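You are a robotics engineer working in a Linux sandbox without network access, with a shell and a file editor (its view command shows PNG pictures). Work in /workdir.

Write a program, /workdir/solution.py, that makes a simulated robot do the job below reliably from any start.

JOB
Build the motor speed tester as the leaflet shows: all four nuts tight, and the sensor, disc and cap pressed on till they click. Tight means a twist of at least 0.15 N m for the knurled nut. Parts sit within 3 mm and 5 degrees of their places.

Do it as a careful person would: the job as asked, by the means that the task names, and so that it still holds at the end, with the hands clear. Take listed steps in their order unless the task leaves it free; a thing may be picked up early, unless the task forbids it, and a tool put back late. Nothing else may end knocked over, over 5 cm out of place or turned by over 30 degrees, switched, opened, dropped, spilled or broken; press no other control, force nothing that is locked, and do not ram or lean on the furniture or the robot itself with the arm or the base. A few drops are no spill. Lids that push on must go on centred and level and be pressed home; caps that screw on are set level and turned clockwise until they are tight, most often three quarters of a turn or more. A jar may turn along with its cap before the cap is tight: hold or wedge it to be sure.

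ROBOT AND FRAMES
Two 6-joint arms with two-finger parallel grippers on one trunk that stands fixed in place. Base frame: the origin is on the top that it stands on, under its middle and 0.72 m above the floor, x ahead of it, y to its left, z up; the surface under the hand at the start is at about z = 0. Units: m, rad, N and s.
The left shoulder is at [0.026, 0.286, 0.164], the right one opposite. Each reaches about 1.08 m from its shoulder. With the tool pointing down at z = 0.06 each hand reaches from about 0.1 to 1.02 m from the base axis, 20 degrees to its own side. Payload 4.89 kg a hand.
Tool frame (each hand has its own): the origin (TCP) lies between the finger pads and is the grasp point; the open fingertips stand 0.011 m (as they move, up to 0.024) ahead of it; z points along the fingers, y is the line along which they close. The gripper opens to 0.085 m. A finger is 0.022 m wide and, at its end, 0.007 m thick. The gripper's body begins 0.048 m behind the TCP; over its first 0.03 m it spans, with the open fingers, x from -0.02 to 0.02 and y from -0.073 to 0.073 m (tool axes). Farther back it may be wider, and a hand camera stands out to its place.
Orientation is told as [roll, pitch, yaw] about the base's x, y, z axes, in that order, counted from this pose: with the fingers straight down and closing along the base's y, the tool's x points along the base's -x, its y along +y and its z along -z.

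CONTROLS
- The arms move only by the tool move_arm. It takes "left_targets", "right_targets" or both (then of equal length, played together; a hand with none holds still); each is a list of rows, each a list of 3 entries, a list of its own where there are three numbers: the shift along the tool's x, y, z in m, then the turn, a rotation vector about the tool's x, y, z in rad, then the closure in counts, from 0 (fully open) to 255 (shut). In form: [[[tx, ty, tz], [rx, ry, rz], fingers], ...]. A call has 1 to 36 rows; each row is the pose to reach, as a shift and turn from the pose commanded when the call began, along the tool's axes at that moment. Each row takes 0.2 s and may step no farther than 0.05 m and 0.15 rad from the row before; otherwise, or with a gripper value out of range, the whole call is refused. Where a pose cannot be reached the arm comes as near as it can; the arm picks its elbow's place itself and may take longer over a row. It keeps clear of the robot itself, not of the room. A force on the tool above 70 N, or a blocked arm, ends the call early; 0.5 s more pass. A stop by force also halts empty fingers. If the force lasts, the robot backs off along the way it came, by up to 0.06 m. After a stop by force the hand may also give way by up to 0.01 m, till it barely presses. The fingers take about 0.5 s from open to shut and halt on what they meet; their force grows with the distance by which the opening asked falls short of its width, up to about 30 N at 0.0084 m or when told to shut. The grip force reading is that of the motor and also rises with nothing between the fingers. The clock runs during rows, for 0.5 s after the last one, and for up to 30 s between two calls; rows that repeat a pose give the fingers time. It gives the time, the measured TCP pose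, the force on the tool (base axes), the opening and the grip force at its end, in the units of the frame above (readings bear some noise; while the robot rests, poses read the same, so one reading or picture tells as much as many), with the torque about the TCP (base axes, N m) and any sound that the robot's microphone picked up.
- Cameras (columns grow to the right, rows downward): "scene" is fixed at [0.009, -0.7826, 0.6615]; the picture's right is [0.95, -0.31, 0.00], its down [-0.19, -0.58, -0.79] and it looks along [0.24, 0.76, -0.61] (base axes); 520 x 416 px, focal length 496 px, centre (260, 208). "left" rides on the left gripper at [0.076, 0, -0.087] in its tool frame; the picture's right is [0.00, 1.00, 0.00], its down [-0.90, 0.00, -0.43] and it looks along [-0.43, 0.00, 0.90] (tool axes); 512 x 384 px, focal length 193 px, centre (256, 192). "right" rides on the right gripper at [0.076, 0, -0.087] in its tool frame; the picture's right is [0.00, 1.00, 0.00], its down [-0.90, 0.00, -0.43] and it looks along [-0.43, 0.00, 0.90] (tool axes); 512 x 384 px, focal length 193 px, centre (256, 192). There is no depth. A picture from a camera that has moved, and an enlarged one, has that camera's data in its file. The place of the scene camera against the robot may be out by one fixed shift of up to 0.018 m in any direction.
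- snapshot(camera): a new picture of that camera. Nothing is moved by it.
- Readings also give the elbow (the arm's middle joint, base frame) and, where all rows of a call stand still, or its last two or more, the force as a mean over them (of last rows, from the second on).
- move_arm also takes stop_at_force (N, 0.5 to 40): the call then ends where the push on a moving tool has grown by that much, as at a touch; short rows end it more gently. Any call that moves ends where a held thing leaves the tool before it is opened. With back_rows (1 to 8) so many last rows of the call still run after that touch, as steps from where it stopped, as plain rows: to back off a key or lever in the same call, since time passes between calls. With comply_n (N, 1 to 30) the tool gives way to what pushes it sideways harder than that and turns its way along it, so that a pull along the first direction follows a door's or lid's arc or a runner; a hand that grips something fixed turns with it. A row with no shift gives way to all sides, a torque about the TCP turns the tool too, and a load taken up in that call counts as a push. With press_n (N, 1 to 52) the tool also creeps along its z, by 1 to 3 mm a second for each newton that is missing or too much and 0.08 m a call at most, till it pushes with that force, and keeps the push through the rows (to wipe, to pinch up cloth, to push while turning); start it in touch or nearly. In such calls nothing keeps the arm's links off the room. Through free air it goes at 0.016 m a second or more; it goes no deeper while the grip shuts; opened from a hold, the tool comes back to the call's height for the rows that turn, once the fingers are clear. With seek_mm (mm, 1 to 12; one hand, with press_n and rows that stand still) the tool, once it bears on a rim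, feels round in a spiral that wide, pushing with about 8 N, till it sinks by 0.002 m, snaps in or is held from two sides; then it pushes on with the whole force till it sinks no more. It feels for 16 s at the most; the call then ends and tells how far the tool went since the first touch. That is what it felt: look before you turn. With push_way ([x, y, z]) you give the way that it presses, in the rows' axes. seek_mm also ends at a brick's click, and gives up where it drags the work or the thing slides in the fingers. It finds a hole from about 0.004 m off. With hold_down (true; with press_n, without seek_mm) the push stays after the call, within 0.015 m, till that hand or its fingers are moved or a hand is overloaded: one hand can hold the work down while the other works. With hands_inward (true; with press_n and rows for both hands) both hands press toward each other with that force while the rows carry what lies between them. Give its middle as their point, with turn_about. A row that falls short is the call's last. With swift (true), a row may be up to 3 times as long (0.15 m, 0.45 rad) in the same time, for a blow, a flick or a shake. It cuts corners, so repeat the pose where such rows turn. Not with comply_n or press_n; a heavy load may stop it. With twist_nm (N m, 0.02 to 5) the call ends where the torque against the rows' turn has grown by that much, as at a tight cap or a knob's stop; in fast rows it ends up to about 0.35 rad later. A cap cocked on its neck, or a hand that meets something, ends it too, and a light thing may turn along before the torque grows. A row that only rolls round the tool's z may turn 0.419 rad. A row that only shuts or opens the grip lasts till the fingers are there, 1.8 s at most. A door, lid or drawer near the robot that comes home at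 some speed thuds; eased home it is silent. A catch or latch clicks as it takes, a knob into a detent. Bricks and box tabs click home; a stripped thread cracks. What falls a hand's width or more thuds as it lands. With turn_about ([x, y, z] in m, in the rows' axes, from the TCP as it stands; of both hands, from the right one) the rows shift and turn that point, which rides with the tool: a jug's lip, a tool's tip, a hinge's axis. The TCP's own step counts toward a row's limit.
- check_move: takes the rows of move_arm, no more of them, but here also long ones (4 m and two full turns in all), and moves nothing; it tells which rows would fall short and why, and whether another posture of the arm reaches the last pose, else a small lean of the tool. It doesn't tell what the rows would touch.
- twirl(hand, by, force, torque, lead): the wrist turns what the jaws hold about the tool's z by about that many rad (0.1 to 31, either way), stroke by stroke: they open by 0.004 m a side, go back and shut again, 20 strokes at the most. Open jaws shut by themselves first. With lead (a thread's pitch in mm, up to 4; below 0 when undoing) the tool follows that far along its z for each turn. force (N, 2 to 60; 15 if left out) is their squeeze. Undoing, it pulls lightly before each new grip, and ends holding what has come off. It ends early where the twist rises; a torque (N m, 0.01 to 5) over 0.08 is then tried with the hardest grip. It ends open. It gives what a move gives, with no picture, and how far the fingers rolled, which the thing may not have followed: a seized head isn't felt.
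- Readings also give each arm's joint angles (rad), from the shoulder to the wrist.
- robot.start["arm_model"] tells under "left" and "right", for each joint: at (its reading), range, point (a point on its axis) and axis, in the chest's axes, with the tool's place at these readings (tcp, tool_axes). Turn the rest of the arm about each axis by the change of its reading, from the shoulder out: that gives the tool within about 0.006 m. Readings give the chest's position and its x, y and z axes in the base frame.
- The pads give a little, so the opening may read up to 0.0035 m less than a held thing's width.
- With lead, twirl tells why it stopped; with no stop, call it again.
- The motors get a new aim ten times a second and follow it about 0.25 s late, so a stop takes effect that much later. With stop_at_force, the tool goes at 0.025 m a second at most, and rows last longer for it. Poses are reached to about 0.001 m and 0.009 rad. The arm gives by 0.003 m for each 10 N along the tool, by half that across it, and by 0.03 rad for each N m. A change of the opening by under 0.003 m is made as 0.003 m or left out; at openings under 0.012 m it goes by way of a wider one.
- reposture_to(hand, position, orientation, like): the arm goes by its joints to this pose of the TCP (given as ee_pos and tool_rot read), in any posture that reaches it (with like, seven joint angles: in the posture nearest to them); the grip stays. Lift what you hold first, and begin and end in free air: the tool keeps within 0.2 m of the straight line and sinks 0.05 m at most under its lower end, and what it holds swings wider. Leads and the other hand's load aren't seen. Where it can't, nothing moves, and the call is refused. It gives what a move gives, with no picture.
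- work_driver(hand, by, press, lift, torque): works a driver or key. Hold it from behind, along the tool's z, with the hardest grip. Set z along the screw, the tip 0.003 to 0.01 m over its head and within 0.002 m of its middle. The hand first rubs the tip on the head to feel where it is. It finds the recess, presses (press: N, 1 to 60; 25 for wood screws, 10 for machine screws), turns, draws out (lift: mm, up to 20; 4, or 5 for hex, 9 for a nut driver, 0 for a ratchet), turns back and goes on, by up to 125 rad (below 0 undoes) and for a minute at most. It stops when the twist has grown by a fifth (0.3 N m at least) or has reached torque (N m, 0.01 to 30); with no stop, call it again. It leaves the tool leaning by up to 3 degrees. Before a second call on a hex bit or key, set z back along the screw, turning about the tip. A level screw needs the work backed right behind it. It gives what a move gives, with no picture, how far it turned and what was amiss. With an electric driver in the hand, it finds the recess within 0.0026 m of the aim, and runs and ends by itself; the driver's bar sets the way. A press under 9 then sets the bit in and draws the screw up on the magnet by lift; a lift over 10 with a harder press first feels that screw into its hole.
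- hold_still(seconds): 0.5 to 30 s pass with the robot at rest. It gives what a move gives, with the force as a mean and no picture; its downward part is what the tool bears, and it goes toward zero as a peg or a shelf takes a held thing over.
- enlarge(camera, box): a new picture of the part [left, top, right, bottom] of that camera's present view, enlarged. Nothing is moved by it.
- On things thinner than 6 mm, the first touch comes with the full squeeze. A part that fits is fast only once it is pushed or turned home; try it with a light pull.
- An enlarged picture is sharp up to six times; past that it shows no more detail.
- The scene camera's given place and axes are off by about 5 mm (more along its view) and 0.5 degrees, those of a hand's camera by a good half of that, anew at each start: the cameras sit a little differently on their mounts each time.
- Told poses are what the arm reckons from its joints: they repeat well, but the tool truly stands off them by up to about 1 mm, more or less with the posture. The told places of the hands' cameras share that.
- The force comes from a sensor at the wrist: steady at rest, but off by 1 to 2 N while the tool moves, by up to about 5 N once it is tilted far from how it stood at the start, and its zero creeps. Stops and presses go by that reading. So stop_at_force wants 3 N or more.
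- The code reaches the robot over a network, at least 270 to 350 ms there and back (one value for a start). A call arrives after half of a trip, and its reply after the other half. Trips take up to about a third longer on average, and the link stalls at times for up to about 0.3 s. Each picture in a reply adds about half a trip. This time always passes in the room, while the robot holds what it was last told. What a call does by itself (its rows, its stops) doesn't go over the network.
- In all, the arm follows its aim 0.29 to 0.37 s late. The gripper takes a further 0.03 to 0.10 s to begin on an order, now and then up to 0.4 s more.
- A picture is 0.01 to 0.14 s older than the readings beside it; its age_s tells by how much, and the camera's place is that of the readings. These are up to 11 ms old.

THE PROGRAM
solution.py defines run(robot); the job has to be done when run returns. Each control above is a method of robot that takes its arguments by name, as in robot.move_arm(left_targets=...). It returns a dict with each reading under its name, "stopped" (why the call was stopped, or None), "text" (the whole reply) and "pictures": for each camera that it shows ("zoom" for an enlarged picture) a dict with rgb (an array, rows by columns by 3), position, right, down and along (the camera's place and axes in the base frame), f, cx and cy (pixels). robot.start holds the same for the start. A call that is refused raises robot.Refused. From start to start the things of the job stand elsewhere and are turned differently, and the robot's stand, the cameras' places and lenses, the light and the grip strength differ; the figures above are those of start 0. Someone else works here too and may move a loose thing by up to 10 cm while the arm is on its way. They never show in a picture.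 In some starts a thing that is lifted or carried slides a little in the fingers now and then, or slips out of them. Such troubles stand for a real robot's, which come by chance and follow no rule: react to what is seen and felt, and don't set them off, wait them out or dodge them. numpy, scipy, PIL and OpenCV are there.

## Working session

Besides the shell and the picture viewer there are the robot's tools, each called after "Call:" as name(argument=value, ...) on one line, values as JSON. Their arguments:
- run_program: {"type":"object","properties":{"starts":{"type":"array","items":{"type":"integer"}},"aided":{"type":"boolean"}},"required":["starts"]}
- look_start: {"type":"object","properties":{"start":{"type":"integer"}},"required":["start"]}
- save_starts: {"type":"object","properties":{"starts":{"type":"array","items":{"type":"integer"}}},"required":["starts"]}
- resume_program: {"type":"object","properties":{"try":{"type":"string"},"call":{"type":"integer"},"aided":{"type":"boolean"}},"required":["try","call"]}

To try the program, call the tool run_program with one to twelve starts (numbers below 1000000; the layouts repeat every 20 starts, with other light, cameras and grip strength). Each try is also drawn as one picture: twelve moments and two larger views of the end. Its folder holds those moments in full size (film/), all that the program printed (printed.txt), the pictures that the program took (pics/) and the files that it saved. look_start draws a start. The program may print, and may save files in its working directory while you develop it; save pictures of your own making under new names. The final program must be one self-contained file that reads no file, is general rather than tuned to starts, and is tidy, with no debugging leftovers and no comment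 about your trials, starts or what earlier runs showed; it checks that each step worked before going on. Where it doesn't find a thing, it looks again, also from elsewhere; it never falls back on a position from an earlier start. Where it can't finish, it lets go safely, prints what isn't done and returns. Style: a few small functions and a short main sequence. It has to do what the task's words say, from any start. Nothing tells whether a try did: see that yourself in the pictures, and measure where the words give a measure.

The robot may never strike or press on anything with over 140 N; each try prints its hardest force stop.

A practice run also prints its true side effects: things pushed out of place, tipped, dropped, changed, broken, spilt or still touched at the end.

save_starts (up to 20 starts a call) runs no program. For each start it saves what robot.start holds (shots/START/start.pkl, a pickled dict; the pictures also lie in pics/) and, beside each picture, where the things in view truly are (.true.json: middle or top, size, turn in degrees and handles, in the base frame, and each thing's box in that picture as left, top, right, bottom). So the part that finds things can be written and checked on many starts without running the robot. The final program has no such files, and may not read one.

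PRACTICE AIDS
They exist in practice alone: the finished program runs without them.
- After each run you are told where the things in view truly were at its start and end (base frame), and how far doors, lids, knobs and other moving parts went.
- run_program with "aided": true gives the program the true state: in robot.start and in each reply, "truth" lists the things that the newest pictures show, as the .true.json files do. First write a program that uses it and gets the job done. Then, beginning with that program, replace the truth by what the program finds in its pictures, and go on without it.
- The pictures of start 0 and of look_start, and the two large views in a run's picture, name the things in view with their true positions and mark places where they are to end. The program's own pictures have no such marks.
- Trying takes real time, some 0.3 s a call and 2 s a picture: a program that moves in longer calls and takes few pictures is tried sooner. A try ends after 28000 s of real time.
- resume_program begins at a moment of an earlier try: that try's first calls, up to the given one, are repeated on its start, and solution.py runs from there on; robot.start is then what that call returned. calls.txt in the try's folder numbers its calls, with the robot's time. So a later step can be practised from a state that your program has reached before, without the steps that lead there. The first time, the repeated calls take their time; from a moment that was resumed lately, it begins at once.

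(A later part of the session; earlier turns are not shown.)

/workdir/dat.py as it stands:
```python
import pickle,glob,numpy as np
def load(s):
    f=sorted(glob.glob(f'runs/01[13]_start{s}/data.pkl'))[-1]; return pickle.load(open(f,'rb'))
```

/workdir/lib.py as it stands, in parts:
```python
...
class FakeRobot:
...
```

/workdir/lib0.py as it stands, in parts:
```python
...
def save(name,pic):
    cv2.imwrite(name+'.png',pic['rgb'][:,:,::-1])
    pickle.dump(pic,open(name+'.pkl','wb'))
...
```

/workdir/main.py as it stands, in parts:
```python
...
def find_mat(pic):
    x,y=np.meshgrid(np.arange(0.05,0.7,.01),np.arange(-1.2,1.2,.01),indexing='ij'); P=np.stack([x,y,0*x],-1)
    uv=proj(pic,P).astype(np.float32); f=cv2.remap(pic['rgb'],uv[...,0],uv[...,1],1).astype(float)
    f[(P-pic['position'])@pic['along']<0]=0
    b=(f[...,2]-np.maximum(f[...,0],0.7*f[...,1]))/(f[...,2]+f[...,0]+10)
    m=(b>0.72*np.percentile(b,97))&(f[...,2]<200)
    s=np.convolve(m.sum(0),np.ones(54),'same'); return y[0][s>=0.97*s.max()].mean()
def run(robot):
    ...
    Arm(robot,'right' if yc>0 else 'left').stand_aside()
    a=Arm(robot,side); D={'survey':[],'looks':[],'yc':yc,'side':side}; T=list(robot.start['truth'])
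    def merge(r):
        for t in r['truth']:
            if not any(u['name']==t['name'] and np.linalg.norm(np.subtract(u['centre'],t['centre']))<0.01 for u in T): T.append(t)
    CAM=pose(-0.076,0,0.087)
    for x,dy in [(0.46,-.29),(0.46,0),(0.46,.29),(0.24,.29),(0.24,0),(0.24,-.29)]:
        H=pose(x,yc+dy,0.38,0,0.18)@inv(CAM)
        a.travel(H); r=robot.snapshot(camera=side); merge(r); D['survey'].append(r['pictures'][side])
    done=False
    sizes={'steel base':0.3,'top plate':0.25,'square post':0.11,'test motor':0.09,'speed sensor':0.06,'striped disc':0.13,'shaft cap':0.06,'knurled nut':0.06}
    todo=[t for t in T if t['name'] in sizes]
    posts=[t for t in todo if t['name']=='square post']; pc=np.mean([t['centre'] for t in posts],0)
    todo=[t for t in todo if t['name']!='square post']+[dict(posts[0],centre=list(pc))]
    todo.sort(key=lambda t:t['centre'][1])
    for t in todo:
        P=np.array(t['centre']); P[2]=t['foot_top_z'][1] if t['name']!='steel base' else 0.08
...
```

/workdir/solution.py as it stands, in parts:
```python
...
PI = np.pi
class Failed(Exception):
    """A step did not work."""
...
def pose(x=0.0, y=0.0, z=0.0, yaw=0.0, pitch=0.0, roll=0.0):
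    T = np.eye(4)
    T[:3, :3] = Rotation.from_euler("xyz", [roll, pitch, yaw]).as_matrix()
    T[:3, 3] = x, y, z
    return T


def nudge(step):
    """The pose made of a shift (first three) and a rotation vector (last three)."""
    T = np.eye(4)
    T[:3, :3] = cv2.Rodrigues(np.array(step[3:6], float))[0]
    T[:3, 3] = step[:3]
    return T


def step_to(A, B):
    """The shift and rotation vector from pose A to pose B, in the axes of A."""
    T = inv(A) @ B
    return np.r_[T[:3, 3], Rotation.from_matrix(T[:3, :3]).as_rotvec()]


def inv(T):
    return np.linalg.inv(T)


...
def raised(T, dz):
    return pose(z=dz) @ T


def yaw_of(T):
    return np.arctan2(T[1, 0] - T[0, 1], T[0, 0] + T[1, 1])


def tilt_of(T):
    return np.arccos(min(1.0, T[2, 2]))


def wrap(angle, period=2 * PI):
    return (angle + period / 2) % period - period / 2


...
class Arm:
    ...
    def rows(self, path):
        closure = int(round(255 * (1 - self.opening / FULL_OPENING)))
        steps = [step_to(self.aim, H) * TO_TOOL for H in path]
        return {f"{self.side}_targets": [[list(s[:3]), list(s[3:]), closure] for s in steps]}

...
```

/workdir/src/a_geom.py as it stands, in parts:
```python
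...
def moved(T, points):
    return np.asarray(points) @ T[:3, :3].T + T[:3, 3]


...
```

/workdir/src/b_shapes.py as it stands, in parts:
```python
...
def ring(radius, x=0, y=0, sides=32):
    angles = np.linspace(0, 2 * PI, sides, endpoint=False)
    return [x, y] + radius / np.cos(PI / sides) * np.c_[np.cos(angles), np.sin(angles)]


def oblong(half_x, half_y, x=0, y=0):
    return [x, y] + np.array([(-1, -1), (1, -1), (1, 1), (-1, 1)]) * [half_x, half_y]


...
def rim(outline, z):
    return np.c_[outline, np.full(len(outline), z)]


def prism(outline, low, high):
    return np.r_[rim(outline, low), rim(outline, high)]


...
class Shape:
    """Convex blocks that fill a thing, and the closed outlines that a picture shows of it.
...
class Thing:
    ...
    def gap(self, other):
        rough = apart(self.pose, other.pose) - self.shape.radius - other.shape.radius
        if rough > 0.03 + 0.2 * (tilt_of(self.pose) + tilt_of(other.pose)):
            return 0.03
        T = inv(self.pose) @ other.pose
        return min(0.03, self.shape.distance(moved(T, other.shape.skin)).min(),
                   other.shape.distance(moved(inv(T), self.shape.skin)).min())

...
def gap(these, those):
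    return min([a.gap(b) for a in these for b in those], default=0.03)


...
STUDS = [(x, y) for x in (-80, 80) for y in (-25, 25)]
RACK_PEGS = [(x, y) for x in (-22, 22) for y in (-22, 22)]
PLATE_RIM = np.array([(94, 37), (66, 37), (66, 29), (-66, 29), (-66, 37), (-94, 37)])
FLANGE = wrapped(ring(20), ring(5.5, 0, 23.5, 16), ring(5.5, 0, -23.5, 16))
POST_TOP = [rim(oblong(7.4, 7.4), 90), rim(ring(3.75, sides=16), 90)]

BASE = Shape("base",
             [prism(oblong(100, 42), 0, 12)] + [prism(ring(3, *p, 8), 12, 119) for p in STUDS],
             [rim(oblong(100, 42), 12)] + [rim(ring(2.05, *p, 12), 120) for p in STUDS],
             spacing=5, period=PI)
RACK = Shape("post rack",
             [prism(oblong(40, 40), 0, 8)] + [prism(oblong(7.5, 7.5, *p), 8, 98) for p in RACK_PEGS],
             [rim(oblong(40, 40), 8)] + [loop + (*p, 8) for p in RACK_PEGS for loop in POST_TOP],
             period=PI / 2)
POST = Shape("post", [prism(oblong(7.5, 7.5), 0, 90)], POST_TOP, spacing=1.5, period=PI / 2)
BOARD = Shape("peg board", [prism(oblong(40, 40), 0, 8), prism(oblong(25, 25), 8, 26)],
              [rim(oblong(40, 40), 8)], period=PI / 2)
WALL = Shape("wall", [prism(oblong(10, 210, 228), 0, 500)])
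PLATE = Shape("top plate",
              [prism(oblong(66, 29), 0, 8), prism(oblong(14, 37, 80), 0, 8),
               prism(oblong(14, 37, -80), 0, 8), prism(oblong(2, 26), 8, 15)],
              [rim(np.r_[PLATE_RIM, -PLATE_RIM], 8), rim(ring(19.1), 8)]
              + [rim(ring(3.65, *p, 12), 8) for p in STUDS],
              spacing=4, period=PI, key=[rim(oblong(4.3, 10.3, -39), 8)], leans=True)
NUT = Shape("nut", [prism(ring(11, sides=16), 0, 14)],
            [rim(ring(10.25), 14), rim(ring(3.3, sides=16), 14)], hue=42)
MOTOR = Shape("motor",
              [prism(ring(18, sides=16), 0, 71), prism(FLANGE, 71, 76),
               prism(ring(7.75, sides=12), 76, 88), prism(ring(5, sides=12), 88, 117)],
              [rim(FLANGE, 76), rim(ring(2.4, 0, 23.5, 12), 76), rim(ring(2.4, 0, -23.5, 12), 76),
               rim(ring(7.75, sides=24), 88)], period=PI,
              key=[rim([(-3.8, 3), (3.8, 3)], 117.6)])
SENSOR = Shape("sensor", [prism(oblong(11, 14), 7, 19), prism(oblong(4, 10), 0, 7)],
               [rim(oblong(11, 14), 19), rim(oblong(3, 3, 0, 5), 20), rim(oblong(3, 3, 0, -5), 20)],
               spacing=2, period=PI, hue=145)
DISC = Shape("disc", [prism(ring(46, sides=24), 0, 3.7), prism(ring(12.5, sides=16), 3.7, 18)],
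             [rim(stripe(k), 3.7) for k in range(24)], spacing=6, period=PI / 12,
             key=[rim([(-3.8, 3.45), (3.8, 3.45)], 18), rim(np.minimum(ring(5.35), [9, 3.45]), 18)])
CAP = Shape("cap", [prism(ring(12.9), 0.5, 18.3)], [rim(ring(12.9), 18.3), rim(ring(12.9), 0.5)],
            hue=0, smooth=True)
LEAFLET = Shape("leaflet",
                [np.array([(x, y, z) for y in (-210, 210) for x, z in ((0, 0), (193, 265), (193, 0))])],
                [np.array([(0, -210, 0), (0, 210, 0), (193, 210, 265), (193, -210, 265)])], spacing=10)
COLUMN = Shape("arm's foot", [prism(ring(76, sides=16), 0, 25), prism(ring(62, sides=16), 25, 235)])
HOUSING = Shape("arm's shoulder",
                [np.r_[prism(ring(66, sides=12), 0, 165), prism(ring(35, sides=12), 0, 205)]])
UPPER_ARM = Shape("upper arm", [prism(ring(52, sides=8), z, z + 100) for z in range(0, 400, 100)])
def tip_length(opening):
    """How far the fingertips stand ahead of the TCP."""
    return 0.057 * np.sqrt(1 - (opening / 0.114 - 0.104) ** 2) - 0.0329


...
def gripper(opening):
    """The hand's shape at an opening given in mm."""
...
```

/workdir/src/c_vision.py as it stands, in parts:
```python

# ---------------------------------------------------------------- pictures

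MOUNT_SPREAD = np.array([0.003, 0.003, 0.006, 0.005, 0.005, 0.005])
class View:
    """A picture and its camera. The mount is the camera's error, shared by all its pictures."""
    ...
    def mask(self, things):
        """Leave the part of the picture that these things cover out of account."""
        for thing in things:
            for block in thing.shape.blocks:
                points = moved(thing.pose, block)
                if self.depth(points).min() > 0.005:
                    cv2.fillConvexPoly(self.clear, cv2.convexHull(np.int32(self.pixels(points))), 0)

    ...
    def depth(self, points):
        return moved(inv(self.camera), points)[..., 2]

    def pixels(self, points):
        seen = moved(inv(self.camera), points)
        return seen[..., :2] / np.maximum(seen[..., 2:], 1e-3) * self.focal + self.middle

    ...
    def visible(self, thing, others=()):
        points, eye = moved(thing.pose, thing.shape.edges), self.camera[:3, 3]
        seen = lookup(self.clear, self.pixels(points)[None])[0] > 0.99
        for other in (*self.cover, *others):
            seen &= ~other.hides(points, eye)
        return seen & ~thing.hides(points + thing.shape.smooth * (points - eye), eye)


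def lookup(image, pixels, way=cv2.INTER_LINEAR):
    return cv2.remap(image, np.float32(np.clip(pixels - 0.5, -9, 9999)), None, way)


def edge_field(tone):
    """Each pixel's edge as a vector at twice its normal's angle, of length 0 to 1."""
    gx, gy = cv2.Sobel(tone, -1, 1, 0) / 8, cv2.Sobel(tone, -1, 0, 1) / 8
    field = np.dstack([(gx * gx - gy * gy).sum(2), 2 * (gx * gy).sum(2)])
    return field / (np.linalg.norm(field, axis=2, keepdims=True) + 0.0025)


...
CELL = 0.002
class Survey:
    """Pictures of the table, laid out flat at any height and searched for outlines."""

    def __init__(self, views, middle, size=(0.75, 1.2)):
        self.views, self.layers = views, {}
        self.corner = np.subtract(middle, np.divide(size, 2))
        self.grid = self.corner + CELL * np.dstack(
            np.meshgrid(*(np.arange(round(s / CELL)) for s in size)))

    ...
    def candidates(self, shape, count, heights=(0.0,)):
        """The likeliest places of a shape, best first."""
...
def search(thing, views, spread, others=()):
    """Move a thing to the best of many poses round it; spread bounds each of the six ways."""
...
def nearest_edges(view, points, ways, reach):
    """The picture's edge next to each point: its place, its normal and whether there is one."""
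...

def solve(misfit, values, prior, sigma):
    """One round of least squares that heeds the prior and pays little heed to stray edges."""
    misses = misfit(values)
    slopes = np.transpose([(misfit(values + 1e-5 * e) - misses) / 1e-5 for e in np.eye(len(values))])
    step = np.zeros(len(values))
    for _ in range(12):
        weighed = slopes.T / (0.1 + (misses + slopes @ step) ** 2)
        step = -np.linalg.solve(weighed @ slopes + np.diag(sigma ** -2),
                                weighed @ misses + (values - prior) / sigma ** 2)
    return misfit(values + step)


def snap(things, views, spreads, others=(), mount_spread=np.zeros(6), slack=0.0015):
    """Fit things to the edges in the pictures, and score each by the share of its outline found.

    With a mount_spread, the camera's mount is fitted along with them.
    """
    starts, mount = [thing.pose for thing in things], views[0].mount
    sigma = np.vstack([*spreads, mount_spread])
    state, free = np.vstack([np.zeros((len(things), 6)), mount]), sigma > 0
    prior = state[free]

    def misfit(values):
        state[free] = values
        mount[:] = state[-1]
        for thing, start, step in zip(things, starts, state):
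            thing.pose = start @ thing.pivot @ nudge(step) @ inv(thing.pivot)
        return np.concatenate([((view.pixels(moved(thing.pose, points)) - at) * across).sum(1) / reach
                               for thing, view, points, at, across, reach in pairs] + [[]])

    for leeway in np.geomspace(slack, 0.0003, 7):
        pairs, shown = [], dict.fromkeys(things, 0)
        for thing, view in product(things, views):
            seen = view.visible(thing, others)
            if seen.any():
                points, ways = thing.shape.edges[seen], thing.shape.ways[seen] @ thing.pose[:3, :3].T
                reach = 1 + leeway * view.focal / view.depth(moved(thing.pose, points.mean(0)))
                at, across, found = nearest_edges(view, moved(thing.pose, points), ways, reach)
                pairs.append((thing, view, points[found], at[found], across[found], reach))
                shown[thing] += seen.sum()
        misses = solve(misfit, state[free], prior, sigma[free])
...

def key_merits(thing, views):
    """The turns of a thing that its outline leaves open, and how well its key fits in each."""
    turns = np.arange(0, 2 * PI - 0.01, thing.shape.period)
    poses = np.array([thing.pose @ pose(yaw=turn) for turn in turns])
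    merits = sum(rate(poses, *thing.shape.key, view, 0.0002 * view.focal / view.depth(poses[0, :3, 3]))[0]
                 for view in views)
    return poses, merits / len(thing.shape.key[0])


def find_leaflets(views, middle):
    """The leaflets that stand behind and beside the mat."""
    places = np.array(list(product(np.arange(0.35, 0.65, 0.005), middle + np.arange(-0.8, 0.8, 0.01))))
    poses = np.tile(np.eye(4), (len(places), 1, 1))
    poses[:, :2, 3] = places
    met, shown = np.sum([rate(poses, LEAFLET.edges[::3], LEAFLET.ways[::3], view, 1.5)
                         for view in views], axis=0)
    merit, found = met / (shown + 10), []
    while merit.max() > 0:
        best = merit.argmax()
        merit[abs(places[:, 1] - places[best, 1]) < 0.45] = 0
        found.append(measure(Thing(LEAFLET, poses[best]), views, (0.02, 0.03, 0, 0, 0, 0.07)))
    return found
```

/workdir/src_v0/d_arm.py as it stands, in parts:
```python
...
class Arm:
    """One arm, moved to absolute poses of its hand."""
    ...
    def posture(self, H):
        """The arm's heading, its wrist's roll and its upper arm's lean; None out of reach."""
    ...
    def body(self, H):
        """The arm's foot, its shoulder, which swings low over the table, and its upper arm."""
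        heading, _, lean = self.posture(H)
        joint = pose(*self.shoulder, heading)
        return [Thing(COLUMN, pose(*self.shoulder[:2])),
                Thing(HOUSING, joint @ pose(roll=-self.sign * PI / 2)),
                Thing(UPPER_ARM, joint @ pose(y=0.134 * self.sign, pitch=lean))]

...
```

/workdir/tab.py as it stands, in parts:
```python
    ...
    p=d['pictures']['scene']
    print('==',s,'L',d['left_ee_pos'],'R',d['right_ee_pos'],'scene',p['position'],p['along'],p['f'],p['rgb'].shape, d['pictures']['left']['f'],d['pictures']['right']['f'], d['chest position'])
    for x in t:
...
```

```bash
cd /workdir && cat > t10.py <<'E'
from lib import *
import collections
A=Arm(FakeRobot(7),'right'); R=[]
for s in (7,27): R+=pickle.load(open(f'runs/014_start{s}/reach.pkl','rb'))
print(collections.Counter(re.sub(r'[-\d.]+','#',r[-1])[:230] for r in R).most_common(6))
rows=[]
for r,z,lean,yaw,H,n,t in R:
    ok='would fall short' not in t
    wrist=moved(H,[0,0,.242])-A.shoulder; w=np.hypot(*wrist[:2]); span=np.hypot(np.sqrt(w*w-.134**2)-.1*np.cos(lean),wrist[2]+.1*np.sin(lean))
    p=A.posture(H); g=gap([Thing(gripper(40),H)],A.body(H)) if p else -1
    rows.append((ok,r,z,lean,yaw,w,span,g,p[1] if p else 9,p[2] if p else 9))
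rows=np.array(rows); np.save('/tmp/reach.npy',rows)
for lo,hi in((-2,-.5),(-.5,0),(0,.005),(.005,.01),(.01,.015),(.015,.02),(.02,.025),(.025,.0299),(.0299,1)):
    m=(rows[:,7]>lo)&(rows[:,7]<=hi); print(lo,hi,m.sum(),rows[m,0].sum())
print(rows[(rows[:,7]>.02)&(rows[:,0]==0)].round(3)[:40])
E
python3 t10.py
```

```text
[('every row is in reach', 391), ("right hand would fall short: row # (row #: the arm would meet the robot's body; short by # m and # rad; no clear posture reaches the last pose from here; it does with the tool turned by [#, #, #] rad about the base axes)", 92), ("right hand would fall short: row #, # (row #: the arm would meet the robot's body; short by # m and # rad; no clear posture reaches the last pose from here; it does with the tool turned by [#, #, #] rad about the base axes)", 60), ("right hand would fall short: row #, #, # (row #: the arm would meet the robot's body; short by # m and # rad; no clear posture reaches the last pose from here; it does with the tool turned by [#, #, #] rad about the base axes)", 51), ("right hand would fall short: row #, #, #, # (row #: the arm would meet the robot's body; short by # m and # rad; no clear posture reaches the last pose from here; it does with the tool turned by [#, #, #] rad about the base axes)", 15), ("right hand would fall short: row #, # (row #: the arm would meet the robot's body; short by # m and # rad; no clear posture reaches the last pose from here)", 9)]
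-2 -0.5 131 12.0
-0.5 0 78 1.0
0 0.005 25 4.0
0.005 0.01 31 7.0
0.01 0.015 34 20.0
0.015 0.02 28 21.0
0.02 0.025 34 33.0
0.025 0.0299 30 29.0
0.0299 1 269 264.0
[[ 0.     0.248  0.2    0.     2.639  0.248  0.299  0.03  -3.073 -0.723]
 [ 0.     0.184  0.2    0.     2.45   0.184  0.279  0.03  -3.017 -1.02 ]
 [ 0.     0.145  0.028  0.8    1.117  0.271  0.196  0.027  0.85  -0.102]
 [ 0.     0.258  0.2    0.     2.655  0.258  0.303  0.03  -3.083 -0.681]
 [ 0.     0.242  0.1    0.     2.598  0.242  0.205  0.03  -3.097 -0.648]
 [ 0.     0.148  0.2    0.2    0.785  0.186  0.295  0.02   1.405 -1.011]
 [ 0.     0.196  0.2    0.     2.366  0.197  0.282  0.03   3.117 -0.955]]
```

```bash
cd /workdir
python3 - <<'E'
p='src/b_shapes.py'; s=open(p).read()
a=s.index('RACK = Shape'); b=s.index('POST = Shape')
s=s[:a]+s[b:]
s=s.replace('RACK_PEGS','PEGS')
s=s.replace('''POST_TOP = [rim(oblong(7.4, 7.4), 90), rim(ring(3.75, sides=16), 90)]
''','''POST_FACE = np.array([(7.45, -7.45, 0), (7.45, 7.45, 0), (7.45, 7.45, 90), (7.45, -7.45, 90)])
''')
s=s.replace('''POST = Shape("post", [prism(oblong(7.5, 7.5), 0, 90)], POST_TOP, spacing=1.5, period=PI / 2)''',
'''POST = Shape("post", [prism(oblong(7.5, 7.5), 0, 90)],
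             [rim(oblong(7.4, 7.4), 90), rim(ring(3.75, sides=16), 90)], spacing=1.5, period=PI / 2)''')
open(p,'w').write(s)

p='src/c_vision.py'; s=open(p).read()
a=s.index('def solve('); b=s.index('def key_merits')
s=s[:a]+'''def solve(misfit, values, prior, sigma):
    """One round of least squares that heeds the prior and pays little heed to stray edges."""
    free = np.flatnonzero(sigma)
    misses, ways = misfit(values), np.eye(len(values))[free]
    slopes = np.transpose([(misfit(values + 1e-5 * way) - misses) / 1e-5 for way in ways])
    stiffness, step = np.take(sigma, free) ** -2.0, np.zeros(len(free))
    for _ in range(12):
        weighed = slopes.T / (0.1 + (misses + slopes @ step) ** 2)
        step = -np.linalg.solve(weighed @ slopes + np.diag(stiffness),
                                weighed @ misses + stiffness * (values - prior)[free])
    return values + step @ ways


def snap(thing, views, spread, others):
    """Fit a thing to the edges in the pictures, and score it by the share of its outline found."""
    start, step = thing.pose @ thing.pivot, np.zeros(6)

    def misfit(step):
        thing.pose = start @ nudge(step) @ inv(thing.pivot)
        return np.concatenate([((view.pixels(moved(thing.pose, points)) - at) * across).sum(1) / reach
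                               for view, points, at, across, reach in pairs] + [[]])

    for leeway in np.geomspace(0.0015, 0.0003, 7):
        pairs, shown = [], 0
        for view in views:
            seen = view.visible(thing, others)
            if seen.any():
                points, ways = thing.shape.edges[seen], thing.shape.ways[seen] @ thing.pose[:3, :3].T
                reach = 1 + leeway * view.focal / view.depth(moved(thing.pose, points.mean(0)))
                at, across, found = nearest_edges(view, moved(thing.pose, points), ways, reach)
                pairs.append((view, points[found], at[found], across[found], reach))
                shown += seen.sum()
        step = solve(misfit, step, 0, spread)
        misses = misfit(step)
    thing.score = (abs(misses) < 0.5).sum() / max(shown, 0.25 * len(thing.shape.edges))


def measure(thing, views, spread=None, others=()):
    """A copy of the thing, where the pictures show it."""
    thing, spread = replace(thing), spread or thing.shape.play
    search(thing, views, spread, others)
    snap(thing, views, spread, others)
    return thing


def calibrate(thing, views):
    """Fit the camera's mount, and the thing's place, so that all pictures of the thing agree."""
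    mount, start, edges = views[0].mount, thing.pose, thing.shape.edges
    copies = [measure(thing, [view], (0.01, 0.01, 0.012, 0.01, 0.01, 0.06)) for view in views]
    best = max(copy.score for copy in copies)
    wanted = [(view, view.pixels(moved(copy.pose, edges)))
              for view, copy in zip(views, copies) if copy.score > 0.6 * best]

    def misfit(values):
        mount[:], thing.pose = values[:6], start @ nudge(values[6:])
        return np.concatenate([(view.pixels(moved(thing.pose, edges)) - at).ravel() / view.focal * 200
                               for view, at in wanted])

    values = np.r_[mount, np.zeros(6)]
    for _ in range(4):
        values = solve(misfit, values, 0, np.r_[MOUNT_SPREAD, 0.02, 0.02, 0, 0, 0, 0.2])
    misfit(values)


'''+s[b:]
s=s.replace('''def find_leaflets''','''def find_mat(view):
    """The y of the middle of the blue mat."""
    x, y = np.meshgrid(np.arange(0.05, 0.7, 0.01), np.arange(-1.2, 1.2, 0.01), indexing="ij")
    points = np.dstack([x, y, 0 * x])
    red, green, blue = lookup(view.colour, view.pixels(points)).transpose(2, 0, 1)
    blueness = (blue - np.maximum(red, 0.7 * green)) / (blue + red + 10)
    mat = (blueness > 0.72 * np.percentile(blueness, 97)) & (blue < 200)
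    cover = np.convolve(mat.sum(0), np.ones(54), "same")
    return y[0, cover >= 0.97 * cover.max()].mean()


def find_leaflets''')
s=s.replace('''        self.corner = np.subtract(middle, np.divide(size, 2))
        self.grid = self.corner + CELL * np.dstack(
            np.meshgrid(*(np.arange(round(s / CELL)) for s in size)))''','''        self.grid = np.dstack(np.meshgrid(np.arange(-0.04, 0.7, CELL),
                                          middle + np.arange(-0.6, 0.6, CELL)))''').replace("def __init__(self, views, middle, size=(0.75, 1.2)):","def __init__(self, views, middle):")
open(p,'w').write(s)
E
cat > src/d_arm.py <<'E'


# ---------------------------------------------------------------- the arm

FULL_OPENING = 0.085
TO_TOOL = np.array([-1, 1, -1, -1, 1, -1])


class Arm:
    """One arm, moved to absolute poses of its hand."""

    def __init__(self, robot, side):
        self.robot, self.side = robot, side
        self.sign = 1 if side == "right" else -1
        self.shoulder = np.add(robot.start["chest position"],
                               robot.start["arm_model"][side]["point"][0])
        self.reply = robot.start
        self.aim = self.hand
        self.opening = FULL_OPENING

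    def read(self, name):
        return self.reply[f"{self.side}_{name}"]

    @property
    def hand(self):
        return pose(*self.read("ee_pos"), *self.read("tool_rot")[::-1])

    def posture(self, H):
        """The arm's heading, its wrist's roll and its upper arm's lean; None out of reach."""
        wrist = moved(H, [0, 0, 0.242]) - self.shoulder
        if np.hypot(*wrist[:2]) < 0.15:
            return None
        heading = (np.arctan2(wrist[1], wrist[0])
                   - self.sign * np.arcsin(0.134 / np.hypot(*wrist[:2])))
        across = np.array([-np.sin(heading), np.cos(heading), 0])
        ahead = np.cross(across, H[:3, 2])
        ahead /= np.linalg.norm(ahead)
        roll = np.arctan2(-ahead @ H[:3, 1], ahead @ H[:3, 0])
        fold = wrist - 0.1 * ahead - 0.134 * self.sign * across
        span = np.linalg.norm(fold)
        if not 0.15 < span < 0.8:
            return None
        lean = (np.arctan2(fold @ np.cross(across, [0, 0, 1]), fold[2])
                - np.arccos((0.425 ** 2 + span ** 2 - 0.392 ** 2) / (2 * 0.425 * span)))
        return heading, roll, lean

    def body(self, H):
        """The arm's foot, its shoulder, which swings low over the table, and its upper arm."""
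        heading, _, lean = self.posture(H)
        joint = pose(*self.shoulder, heading)
        return [Thing(COLUMN, pose(*self.shoulder[:2])),
                Thing(HOUSING, joint @ pose(roll=-self.sign * PI / 2)),
                Thing(UPPER_ARM, joint @ pose(y=0.134 * self.sign, pitch=lean))]

    def reaches(self, H):
        """Whether the arm takes this pose without meeting a stop or itself."""
        posture = self.posture(H)
        return (posture is not None and abs(posture[1]) < 2.8
                and gap([Thing(gripper(40), H)], self.body(H)) > 0.022)

    def route(self, A, B):
        """Poses from A to B: straight, but wide of the shoulder and of the wrist's stop."""
        def spell(H):
            x, y, z = H[:3, 3] - self.shoulder
            heading, roll, _ = self.posture(H) or (np.arctan2(y, x), 0, 0)
            yaw = heading + roll + wrap(yaw_of(H) - heading - roll)
            lean = Rotation.from_matrix((H @ pose(yaw=-yaw))[:3, :3]).as_rotvec()
            return np.r_[x, y, z, lean, yaw]

        line = np.linspace(spell(A), spell(B), 400)
        radius = np.hypot(line[:, 0], line[:, 1])
        wide = np.minimum(np.linspace(radius[0], radius[-1], 400), 0.3)
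        line[:, :2] *= np.maximum(1, wide / radius)[:, None]
        steps = np.diff(line, axis=0)
        cost = np.maximum(np.linalg.norm(steps[:, :3], axis=1) / 0.044,
                          np.linalg.norm(steps[:, 3:], axis=1) / 0.13).cumsum()
        marks = np.linspace(0, cost[-1], int(cost[-1]) + 2)[1:]
        return [pose(*self.shoulder) @ nudge(p) @ pose(yaw=p[6])
                for p in line[1 + np.searchsorted(cost, marks)]]

    def rows(self, path):
        closure = int(round(255 * (1 - self.opening / FULL_OPENING)))
        steps = [step_to(self.aim, H) * TO_TOOL for H in path]
        return {f"{self.side}_targets": [[list(s[:3]), list(s[3:]), closure] for s in steps]}

    def follow(self, path, **options):
        """Play a path; tell whether it ran to its end."""
        while path:
            part, path = path[:30], path[30:]
            self.reply = self.robot.move_arm(**self.rows(part + part[-1:]), **options)
            miss = step_to(part[-1], self.hand)
            arrived = np.linalg.norm(miss[:3]) < 0.003 and np.linalg.norm(miss[3:]) < 0.03
            if self.reply["stopped"] or not arrived or "press_n" in options:
                self.aim = self.hand
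                return False
            self.aim = part[-1] @ nudge(miss * 0.4)
        return True

    def straight(self, H, row=0.04, **options):
        step = step_to(self.aim, H)
        count = int(max(np.linalg.norm(step[:3]) / row, np.linalg.norm(step[3:]) / 0.135)) + 1
        path = [self.aim @ nudge(step * k / count) for k in range(1, count + 1)]
        return self.follow(path, **options)

    def set_fingers(self, opening):
        self.opening = min(opening, FULL_OPENING)
        self.follow([self.aim])

    def travel(self, H, height):
        """Go to H by way of the given height."""
        top = max(height, H[2, 3])
        corners = [self.aim, raised(self.aim, max(0, top - self.aim[2, 3])),
                   raised(H, top - H[2, 3]), H]
        path = [P for A, B in zip(corners, corners[1:]) if abs(step_to(A, B)).max() > 1e-4
                for P in self.route(A, B)]
        if not self.follow(path):
            raise Failed(f"the arm did not get there: {self.reply['stopped']}")

    def stand_aside(self):
        """Draw the hand in and swing it out to the arm's own side."""
        x, y = self.aim[:2, 3] - self.shoulder[:2]
        for bearing, yaw, radius in (np.arctan2(y, x), 0, 0.42), (*[-1.4 * self.sign] * 2, 0.485 - 0.065 * self.sign):
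            self.travel(pose(*self.shoulder[:2], 0.35, bearing) @ pose(radius, yaw=yaw - bearing), 0.35)
E
cat > src/e_bench.py <<'E'


# ---------------------------------------------------------------- the bench

CAMERA = pose(-0.076, 0, 0.087)
TURNS = np.arange(24) * PI / 12
SAFE_Z = 0.145
WANTED = {BASE: 1, BOARD: 1, PLATE: 1, NUT: 4, MOTOR: 1, SENSOR: 1, DISC: 1, CAP: 1}


class Bench:
    """The working arm, its camera, and all that is known to stand on the table."""

    def __init__(self, robot):
        self.robot, self.mount = robot, np.zeros(6)
        self.middle = find_mat(View(robot.start["pictures"]["scene"], np.zeros(6)))
        sides = ("left", "right") if self.middle > 0 else ("right", "left")
        self.arm, self.idle = (Arm(robot, side) for side in sides)
        self.lens = View(robot.start["pictures"][self.arm.side], self.mount)
        self.lens.told = inv(self.arm.hand) @ self.lens.told
        self.scenery, self.loose, self.tester, self.held = [], [], [], None

    def things(self, but=None):
        return [thing for thing in self.scenery + self.loose + self.tester if thing is not but]

    def load(self, H):
        """What the hand holds, with the hand at H."""
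        return [replace(self.held, pose=H @ self.held.pose)] if self.held else []

    def fingers(self, H):
        return Thing(gripper(round(1000 * max(self.arm.opening, self.arm.read("opening")))), H)

    def clearance(self, H):
        return gap([self.fingers(H)] + self.load(H), self.things())

    def go(self, H):
        """Travel to H, high enough for the hand and its load to clear everything."""
        hang = max([0.025] + [-moved(t.pose, t.shape.skin)[:, 2].min() for t in self.load(pose())])
        for top in np.arange(SAFE_Z, 0.3, 0.02) + hang:
            ends = [raised(P, max(0, top - P[2, 3])) for P in (self.arm.aim, H)]
            if all(self.clearance(P) > 0.015 for P in self.arm.route(*ends)):
                break
        self.arm.travel(H, top)

    def look(self, thing=None, margin=0.012):
        """A picture from the hand; enlarged on the thing, if one is given."""
        arm = self.arm
        if thing is None:
            picture = self.robot.snapshot(camera=arm.side)["pictures"][arm.side]
        else:
            points = moved(inv(arm.hand) @ thing.pose, thing.shape.edges)
            at, size = self.lens.pixels(points), np.array(self.lens.clear.shape[::-1])
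            pad = margin * self.lens.focal / self.lens.depth(points).mean()
            half = np.clip(np.ptp(at, axis=0) / 2 + pad, size / 12, size / 2)
            middle = np.clip((at.min(0) + at.max(0)) / 2, half, size - half)
            box = [int(side) for side in np.r_[middle - half, middle + half]]
            picture = self.robot.enlarge(camera=arm.side, box=box)["pictures"]["zoom"]
        hand = Thing(gripper(round(1000 * arm.read("opening"))), arm.hand)
        return View(picture, self.mount, [hand] + arm.body(arm.hand))

    def viewpoint(self, thing, roll=0.0, rise=0.0):
        """A free pose of the hand, with about that roll, whose camera looks down on the thing."""
        top = moved(thing.pose, [0, 0, thing.shape.height])
        height = rise + max(0.26 - top[2], 0.14, 2 * thing.shape.radius)
        options = []
        for yaw, lean in product(TURNS, (0, 0.2, 0.4, 0.6)):
            H = pose(*top, yaw, lean) @ pose(-0.1 * height, 0, height) @ inv(CAMERA)
            if self.arm.posture(H):
                options.append((4 * lean + abs(self.arm.posture(H)[1] - roll), H))
        for _, H in sorted(options, key=lambda option: option[0]):
            if self.arm.reaches(H) and gap([self.fingers(H)] + self.load(H), self.things()) > 0.02:
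                return H
        raise Failed(f"there is no place from which to look at the {thing.shape.name}")

    def inspect(self, thing, spread=None):
        """Look closely at a thing and put it where it is seen; tell whether it is there."""
        self.go(self.viewpoint(thing))
        self.view = self.look(thing, 0.03 if thing.shape.radius < 0.04 else 0.012)
        seen = measure(thing, [self.view], spread, self.things(but=thing))
        thing.score = seen.score
        if seen.score > 0.55:
            thing.pose = seen.pose
        return seen.score > 0.55

    def calibrate_on(self, thing):
        views = []
        for roll, rise in (0, 0.1), (-1.6, 0), (0, 0), (1.6, 0):
            self.go(self.viewpoint(thing, roll, rise))
            views.append(self.look(thing, 0.02))
        calibrate(thing, views)

    def look_round(self):
        """Picture the mat and its surroundings from above."""
        self.views = []
        toward = np.sign(self.middle - self.arm.aim[1, 3]) or 1
        for x, y in (0.46, -0.29), (0.46, 0), (0.46, 0.29), (0.24, 0.29), (0.24, 0), (0.24, -0.29):
            self.go(pose(x, self.middle + toward * y, 0.38, 0, 0.18) @ inv(CAMERA))
            self.views.append(self.look())
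            self.views[-1].mask(self.views[-1].cover + self.tester)
        if not self.scenery:
            leaflets = find_leaflets(self.views, self.middle)
            self.scenery = leaflets + [Thing(WALL, leaflet.pose) for leaflet in leaflets]
        for view in self.views:
            view.mask([thing for thing in self.scenery if thing.shape is LEAFLET])
        self.survey = Survey(self.views, self.middle)

    def guesses(self, shape, count):
        """The likeliest places of such a part in the last survey."""
        if shape is POST:
            board = next(thing for thing in self.loose if thing.shape is BOARD)
            return [Thing(POST, board.pose @ pose(x / 1000, y / 1000, 0.008)) for x, y in PEGS]
        return self.survey.candidates(shape, count, (0.0, 0.012) if shape is PLATE else (0.0,))

    def take_stock(self):
        """Find the base, fit the camera on it, and list the loose parts."""
        self.look_round()
        for base in self.guesses(BASE, 4):
            if self.inspect(base, (0.01, 0.01, 0.012, 0, 0, 0.06)):
                break
        else:
            raise Failed("the base is not to be seen")
        base.pose = pose(*base.pose[:2, 3], 0, yaw_of(base.pose))
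        self.tester = [base]
        self.calibrate_on(base)
        self.survey = Survey(self.views, self.middle)
        for shape, count in WANTED.items():
            if shape is not BASE:
                self.loose += self.guesses(shape, count)
        self.loose += self.guesses(POST, 4)

    def find(self, shape):
        """A loose part of this shape, just seen from close by."""
        for part in [thing for thing in self.loose if thing.shape is shape]:
            if self.inspect(part):
                if len(shape.key[0]):
                    poses, merits = key_merits(part, [self.view])
                    part.pose = poses[merits.argmax()]
                return part
            self.loose.remove(part)
        raise Failed(f"no {shape.name} is to be seen")
E
cat > src/f_work.py <<'E'


# ---------------------------------------------------------------- taking hold

@dataclass
class Grip:
    """The hand's pose in a part's own axes, the width between the pads and the opening before."""
    pose: np.ndarray
    width: float
    opening: float


HOLDS = {  # where the fingertips meet, and the widths at even turns round the part
    POST: ((0, 0, 0.068), [0.015] * 4),
    PLATE: ((0, 0, 0.001), [0.058] * 2),
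    NUT: ((0, 0, 0.003), [0.022] * 24),
    MOTOR: ((0, -0.001, 0.091), [0.008, 0.010] * 2),
    SENSOR: ((0, 0, 0.009), [0.028, 0.022] * 2),
    DISC: ((0, 0, 0.0055), [0.025] * 24),
    CAP: ((0, 0, 0.003), [0.026] * 24),
}


def grips(shape, lean=0.0):
    tips, widths = HOLDS[shape]
    for (k, width), room in product(enumerate(widths), (0.014, 0.008)):
        held = pose(*tips, 2 * PI * k / len(widths), lean) @ pose(z=tip_length(width))
        yield Grip(raised(held, 0.011 * np.sin(lean)), width, width + room)


def strain(bench, H, opening, but=None):
    """How awkward a pose of the hand is; infinite where it can't be taken."""
    if not all(bench.arm.reaches(H @ pose(z=back)) for back in (0, 0.06, 0.12)):
        return np.inf
    room = gap([Thing(gripper(round(1000 * opening)), H)], bench.things(but))
    if room < 0.001:
        return np.inf
    return 0.01 / room + 0.1 * bench.arm.posture(H)[1] ** 2


def clutter(view, H, opening):
    """How much there is to be seen where the fingers would come down."""
    edges = np.linalg.norm(edge_field(view.tone), axis=2)
    ys = opening / 2 + np.arange(0.001, 0.017, 0.001)
    spots = np.array(list(product(np.arange(-0.013, 0.014, 0.001), np.r_[-ys, ys], [-0.02])))
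    return lookup(edges, view.pixels(moved(H, spots))[None]).mean()


def choose_grip(bench, part, seats):
    """The easiest way to take the part, and the seat that is easiest to put it on so."""
    options = [(strain(bench, part.pose @ grip.pose, grip.opening, part)
                + 8 * clutter(bench.view, part.pose @ grip.pose, grip.opening)
                + 0.006 / (grip.opening - grip.width), grip) for grip in grips(part.shape)]
    for cost, grip in sorted(options, key=lambda option: option[0]):
        strains = [strain(bench, seat @ grip.pose, grip.width + 0.008) for seat in seats]
        if cost + min(strains) < np.inf:
            return grip, int(np.argmin(strains))
    return None, None


def pick(bench, part, grip):
    arm = bench.arm
    arm.opening = grip.opening
    bench.go(part.pose @ grip.pose @ pose(z=0.12))
    arm.straight(part.pose @ grip.pose @ pose(z=0.045))
    seen = measure(part, [bench.look(part)], (0.003, 0.003, 0, 0, 0, part.shape.play[5] / 4),
                   bench.things(but=part))
    if seen.score < 0.4:
        raise Failed(f"the {part.shape.name} is no longer there")
    H = seen.pose @ grip.pose
    arm.straight(H @ pose(z=0.035))
    if not arm.straight(H, stop_at_force=6):
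        raise Failed("something is in the fingers' way")
    arm.set_fingers(0)
    if abs(arm.read("opening") - grip.width) > 0.003:
        raise Failed(f"the fingers did not close on the {part.shape.name}")
    bench.loose.remove(part)
    bench.held = Thing(part.shape, inv(grip.pose), pivot=grip.pose)
    arm.straight(H @ pose(z=0.025), stop_at_force=15)
    arm.straight(H @ pose(z=0.08))


def measure_held(bench):
    """See how the part sits in the fingers."""
    hand = bench.arm.hand
    part = bench.load(hand)[0]
    spread = (0.003, 0.0005, 0.003, 0, 0.05, min(0.03, part.shape.period))
    seen = measure(part, [bench.look(part)], spread)
    return seen


def let_go(bench, opening):
    bench.arm.set_fingers(opening)
    part, bench.held = bench.load(bench.arm.hand)[0], None
    return part


# ---------------------------------------------------------------- building

@dataclass
class Step:
    """A part, the part that takes it, its seat there, and how deep it goes in."""
    shape: Shape
    host: Shape
    seat: np.ndarray
    depth: float
    ways_round: int


STEPS = ([Step(POST, BASE, pose(x / 1000, y / 1000, 0.012), 0.108, 4) for x, y in STUDS]
         + [Step(PLATE, BASE, pose(z=0.102), 0.018, 2)]
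         + [Step(NUT, BASE, pose(x / 1000, y / 1000, 0.110), 0.010, 24) for x, y in STUDS]
         + [Step(MOTOR, PLATE, pose(z=-0.063), 0.078, 1),
            Step(SENSOR, PLATE, pose(-0.039, 0, 0.001), 0.007, 2),
            Step(DISC, MOTOR, pose(z=0.088), 0.030, 1),
            Step(CAP, MOTOR, pose(z=0.106), 0.012, 24)])


def fit(bench, step):
    arm = bench.arm
    host = next(thing for thing in bench.tester if thing.shape is step.host)
    bench.inspect(host, (0.003, 0.003, 0, 0, 0, 0.03))
    seats = [host.pose @ step.seat @ pose(yaw=2 * PI * k / step.ways_round)
             for k in range(step.ways_round)]
    part = bench.find(step.shape)
    grip, k = choose_grip(bench, part, seats)
    if grip is None:
        raise Failed(f"the {part.shape.name} can't be taken")
    pick(bench, part, grip)
    H = seats[k] @ grip.pose
    bench.go(raised(H, step.depth + 0.03))
    bench.look()
    measure_held(bench)
    arm.straight(raised(H, step.depth + 0.005))
    arm.straight(raised(H, -0.004), stop_at_force=6)
    bench.robot.note("LEFT", step.shape.name, (1000 * step_to(H, arm.hand)).round(1))
    if step.shape in (SENSOR, DISC, CAP):
        arm.follow([arm.aim] * 4, press_n=35)
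        bench.robot.note("PRESSED", step.shape.name, (1000 * step_to(H, arm.hand)).round(1))
    if step.shape is NUT:
        for _ in range(4):
            arm.reply = bench.robot.twirl(hand=arm.side, by=31, torque=0.25, lead=1.0)
            arm.aim = arm.hand
            bench.robot.note("TWIRLED", (1000 * step_to(H, arm.hand)).round(1))
            if arm.reply["stopped"]:
                break
    part = let_go(bench, grip.width + 0.008)
    bench.tester.append(Thing(step.shape, seats[k]))
    arm.straight(raised(arm.aim, 0.05))


def run(robot):
    bench = Bench(robot)
    bench.idle.stand_aside()
    bench.take_stock()
    for step in STEPS:
        try:
            fit(bench, step)
        except Failed as trouble:
            print(step.shape.name, trouble)
            if bench.held or step.shape is not CAP:
                break
    bench.look()
E
cat > dev.py <<'E'


# ---------------------------------------------------------------- development only
import pickle as _pk, time as _time, traceback as _tb, sys as _sys
_R=[None]
def _fmt(x):
    if isinstance(x,Thing):
        P=x.pose; return f"<{x.shape.name} {(P[:3,3]*1000).round(1).tolist()} yaw{np.degrees(yaw_of(P)):.1f} tilt{np.degrees(tilt_of(P)):.1f} s{x.score:.2f}>"
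    if isinstance(x,np.ndarray): return str(x.round(4).tolist())
    return str(x)
class _Logged:
    def __init__(s, robot):
        s._r=robot; s.start=robot.start; s.Refused=robot.Refused; s._n=0; s._f=open('log.txt','w'); s.truth=robot.start.get('truth'); s.last=None
    def note(s,*a):
        print('##',*map(_fmt,a),file=s._f,flush=True)
    def __getattr__(s,name):
        fn=getattr(s._r,name)
        def call(**kw):
            s._n+=1
            short={k:(f'{len(v)} rows last {np.round(v[-1][0],4).tolist()} {np.round(v[-1][1],3).tolist()} {v[-1][2]}' if k.endswith('targets') else v) for k,v in kw.items()}
            st=[f.name for f in _tb.extract_stack()[:-1] if f.name not in('w','run','call','follow','<module>','<listcomp>') and 'solution' in f.filename]
            print(f'[{s._n}] {name} {short} <{"/".join(st[-3:])}> cpu={_time.process_time():.0f}',file=s._f)
            try: r=fn(**kw)
            except Exception as e:
                print('   EXC',e,file=s._f,flush=True); raise
            side=next((k[:-8] for k in kw if k.endswith('_targets')),kw.get('hand'))
            skip=('joint angles','elbow','chest')+(('left_' if side=='right' else 'right_',) if side else ())
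            if name not in('snapshot','enlarge'): print('    '+' | '.join(l for l in r['text'].split('\n') if l and not any(k in l for k in skip)).replace(f'{side}_',''),file=s._f,flush=True)
            for k,p in r.get('pictures',{}).items():
                q={a:b for a,b in p.items()}; q['rgb']=cv2.imencode('.jpg',p['rgb'][...,::-1],[1,97])[1]; q['n']=s._n; q['kind']=k; q['truth']=r.get('truth'); q['hand']=s.last
                with open('pics.pkl','ab') as f: _pk.dump(q,f)
            if 'left_ee_pos' in r: s.last={k:v for k,v in r.items() if k.startswith(('left_','right_'))}
            if r.get('truth'): s.truth=r['truth']
            return r
        return call
_vinit=View.__init__
def _vi(s,picture,mount,cover=()):
    _vinit(s,picture,mount,cover); s.n=_R[0]._n if _R[0] else 0
View.__init__=_vi
_measure=measure
def measure(thing,views,spread=None,others=()):
    r=_measure(thing,views,spread,others)
    if thing.shape is not LEAFLET:
        d=step_to(thing.pose@thing.pivot,r.pose@thing.pivot)
        _R[0].note('M',_sys._getframe(1).f_code.co_name,[v.n for v in views],r,'d',(d[:3]*1000).round(1),np.degrees(d[3:]).round(1))
        with open('fits.pkl','ab') as f: _pk.dump(dict(who=_sys._getframe(1).f_code.co_name,n=[v.n for v in views],name=thing.shape.name,before=thing.pose,pose=r.pose,pivot=thing.pivot,score=r.score,mount=views[0].mount.copy(),spread=spread,others=[(o.shape.name,o.pose) for o in others]),f)
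    return r
_cal=calibrate
def calibrate(thing,views):
    _cal(thing,views); _R[0].note('CAL',thing,(views[0].mount*1000).round(1))
_km=key_merits
def key_merits(thing,views):
    r=_km(thing,views); _R[0].note('KEY',thing.shape.name,np.sort(r[1])[::-1][:3].round(2)); return r
def _finit(s,*a):
    Exception.__init__(s,*a); _R[0].note('FAILED',*a)
Failed.__init__=_finit
_run=run
def run(robot):
    _R[0]=_Logged(robot); _run(_R[0])
E
cat > build.sh <<'E'
#!/bin/sh
# ./build.sh [final]
cd /workdir
if [ "$1" = final ]; then cat src/*.py > solution.py; else cat src/*.py dev.py > solution.py; fi
python3 -c "import solution"
E
chmod +x build.sh; ./build.sh; cat > t11.py <<'E'
from lib import *
for s in range(40,58):
    D=load(s); t,p,z=[l for l in D['looks'] if l[0]['name']=='steel base'][0]
    v=View(z,np.zeros(6)); t0=time.time()
    m=measure(Thing(BASE,pose(t['centre'][0]+.004,t['centre'][1]-.003,0,np.radians(t['yaw'])+.03)),[v],(0.01, 0.01, 0.012, 0.01, 0.01, 0.06))
    print(s,round(m.score,2),((m.pose[:3,3]-[*t['centre'][:2],0])*1000).round(1),round(time.time()-t0,1),end=' | ')
E
python3 t11.py
```

```text
Traceback (most recent call last):
  File "/workdir/t11.py", line 1, in <module>
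    from lib import *
  File "/workdir/lib.py", line 11, in <module>
    NAMES={'steel base':BASE,'top plate':PLATE,'square post':RACK,'test motor':MOTOR,'speed sensor':SENSOR,'striped disc':DISC,'shaft cap':CAP,'knurled nut':NUT}
                                                             ^^^^
NameError: name 'RACK' is not defined
```

```bash
cd /workdir && sed -i "s/'square post':RACK/'square post':POST/" lib.py && python3 t11.py
```

```text
40 0.85 [-3.4 -3.7  7.1] 0.2 | 41 0.96 [ 0.7 -5.3  8.2] 0.2 | 42 0.92 [ 1.7  0.3 -4.7] 0.2 | 43 0.9 [-3.   0.  -2.1] 0.2 | 44 0.97 [ 2.8 -4.   3.6] 0.2 | 45 0.91 [0.9 2.1 3. ] 0.2 | 46 0.91 [ 0.4  0.9 -1.7] 0.2 | 47 0.96 [-1.3  4.5  1.7] 0.2 | 48 0.88 [ 4.4 -0.3 -1.3] 0.2 | 49 0.9 [-6.3  3.3  8.2] 0.2 | 50 0.96 [-1.5  0.5  1.8] 0.2 | 51 0.91 [-0.6  0.2  3.3] 0.2 | 52 0.93 [ 3.7 -0.7  0.4] 0.2 | 53 0.93 [ 1.8 -0.9 -5.3] 0.2 | 54 0.92 [ 3.1  0.2 -5.1] 0.2 | 55 0.96 [-0.3 -1.9  2. ] 0.1 | 56 0.96 [-1.3 -0.6 -2.3] 0.2 | 57 0.94 [-2.3  3.2 -2.9] 0.2 | 
```

Call:
run_program(starts=[13,7])

```text
start 13: the program ran to its end; ended at 1249 s after 288 calls; force stops 0; side effects: none; picture: runs/015_start13/film.png
truly, at the start (base frame, m): steel base middle [0.328, -0.113, 0.06], turned -108.0 degrees; square post middle [0.428, 0.092, 0.053], turned -82.0 degrees; square post middle [0.471, 0.099, 0.053], turned -82.0 degrees; square post middle [0.434, 0.049, 0.053], turned -82.0 degrees; square post middle [0.478, 0.055, 0.053], turned -82.0 degrees; top plate middle [0.458, -0.113, 0.02], turned -94.0 degrees; test motor middle [0.478, -0.255, 0.059], turned -2.0 degrees; speed sensor middle [0.538, -0.374, 0.01], turned -138.0 degrees; striped disc middle [0.337, -0.336, 0.009], turned 129.0 degrees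; shaft cap middle [0.457, -0.394, 0.01], turned -158.0 degrees; knurled nut middle [0.398, 0.177, 0.007], turned 7.0 degrees; knurled nut middle [0.301, 0.062, 0.007], turned -118.0 degrees; knurled nut middle [0.291, 0.115, 0.007], turned 25.0 degrees; knurled nut middle [0.34, 0.176, 0.007], turned 11.0 degrees; speed tester leaflet middle [0.626, -0.1, 0.133], turned -90.0 degrees; fuse middle [0.491, -0.508, 0.016], turned -90.0 degrees
truly, at the end (base frame, m): steel base middle [0.327, -0.113, 0.06], turned -108.0 degrees; square post middle [0.277, -0.182, 0.059], turned 175.0 degrees; square post middle [0.328, -0.03, 0.059], turned 163.0 degrees; square post middle [0.327, -0.197, 0.059], turned -107.0 degrees; square post middle [0.375, -0.044, 0.059], turned 165.0 degrees; top plate middle [0.283, -0.12, 0.044], turned -79.0 degrees; test motor middle [0.328, -0.115, 0.073], turned -107.0 degrees; speed sensor middle [0.34, -0.076, 0.024], turned -107.0 degrees; striped disc middle [0.328, -0.115, 0.11], turned -107.0 degrees; shaft cap middle [0.328, -0.115, 0.129], turned -54.0 degrees; knurled nut middle [0.375, -0.045, 0.119], turned -11.0 degrees; knurled nut middle [0.278, -0.182, 0.119], turned -161.0 degrees; knurled nut middle [0.327, -0.03, 0.119], turned 12.0 degrees; knurled nut middle [0.213, -0.262, 0.007], turned 114.0 degrees; plate rest middle [0.457, -0.113, 0.006], turned -94.0 degrees; peg board middle [0.452, 0.074, 0.013], turned -82.0 degrees

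start 7: the program ran to its end; ended at 954 s after 212 calls; force stops 0; side effects: none; picture: runs/015_start7/film.png
truly, at the start (base frame, m): steel base middle [0.362, -0.123, 0.06], turned -92.0 degrees; square post middle [0.336, 0.13, 0.053], turned -125.0 degrees; square post middle [0.373, 0.105, 0.053], turned -125.0 degrees; square post middle [0.311, 0.093, 0.053], turned -125.0 degrees; square post middle [0.348, 0.068, 0.053], turned -125.0 degrees; top plate middle [0.249, -0.072, 0.008], turned 89.0 degrees; test motor middle [0.594, -0.378, 0.059], turned -80.0 degrees; speed sensor middle [0.475, -0.204, 0.01], turned -121.0 degrees; striped disc middle [0.348, -0.334, 0.009], turned -97.0 degrees; shaft cap middle [0.203, -0.237, 0.01], turned 92.0 degrees; knurled nut middle [0.21, 0.067, 0.007], turned 176.0 degrees; knurled nut middle [0.473, 0.026, 0.007], turned 37.0 degrees; knurled nut middle [0.514, 0.17, 0.007], turned -8.0 degrees; knurled nut middle [0.207, 0.143, 0.007], turned -110.0 degrees; fuse middle [0.491, -0.508, 0.016], turned -90.0 degrees; speed tester leaflet middle [0.619, -0.096, 0.133], turned -89.0 degrees
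truly, at the end (base frame, m): steel base middle [0.36, -0.123, 0.06], turned -92.0 degrees; square post middle [0.338, -0.042, 0.059], turned -92.0 degrees; square post middle [0.389, -0.044, 0.059], turned -84.0 degrees; square post middle [0.332, -0.202, 0.059], turned 177.0 degrees; square post middle [0.382, -0.204, 0.059], turned -93.0 degrees; top plate middle [0.361, -0.123, 0.111], turned 88.0 degrees; test motor middle [0.594, -0.378, 0.059], turned -80.0 degrees; speed sensor middle [0.475, -0.204, 0.01], turned -121.0 degrees; striped disc middle [0.348, -0.334, 0.009], turned -97.0 degrees; shaft cap middle [0.203, -0.237, 0.01], turned 92.0 degrees; knurled nut middle [0.388, -0.044, 0.119], turned 122.0 degrees; knurled nut middle [0.382, -0.204, 0.119], turned 25.0 degrees; knurled nut middle [0.338, -0.042, 0.119], turned 36.0 degrees; knurled nut middle [0.332, -0.202, 0.119], turned 178.0 degrees; fuse middle [0.491, -0.508, 0.016], turned -90.0 degrees; fuse block middle [0.473, -0.508, 0.005], turned -90.0 degrees
motor no motor is to be seen
```

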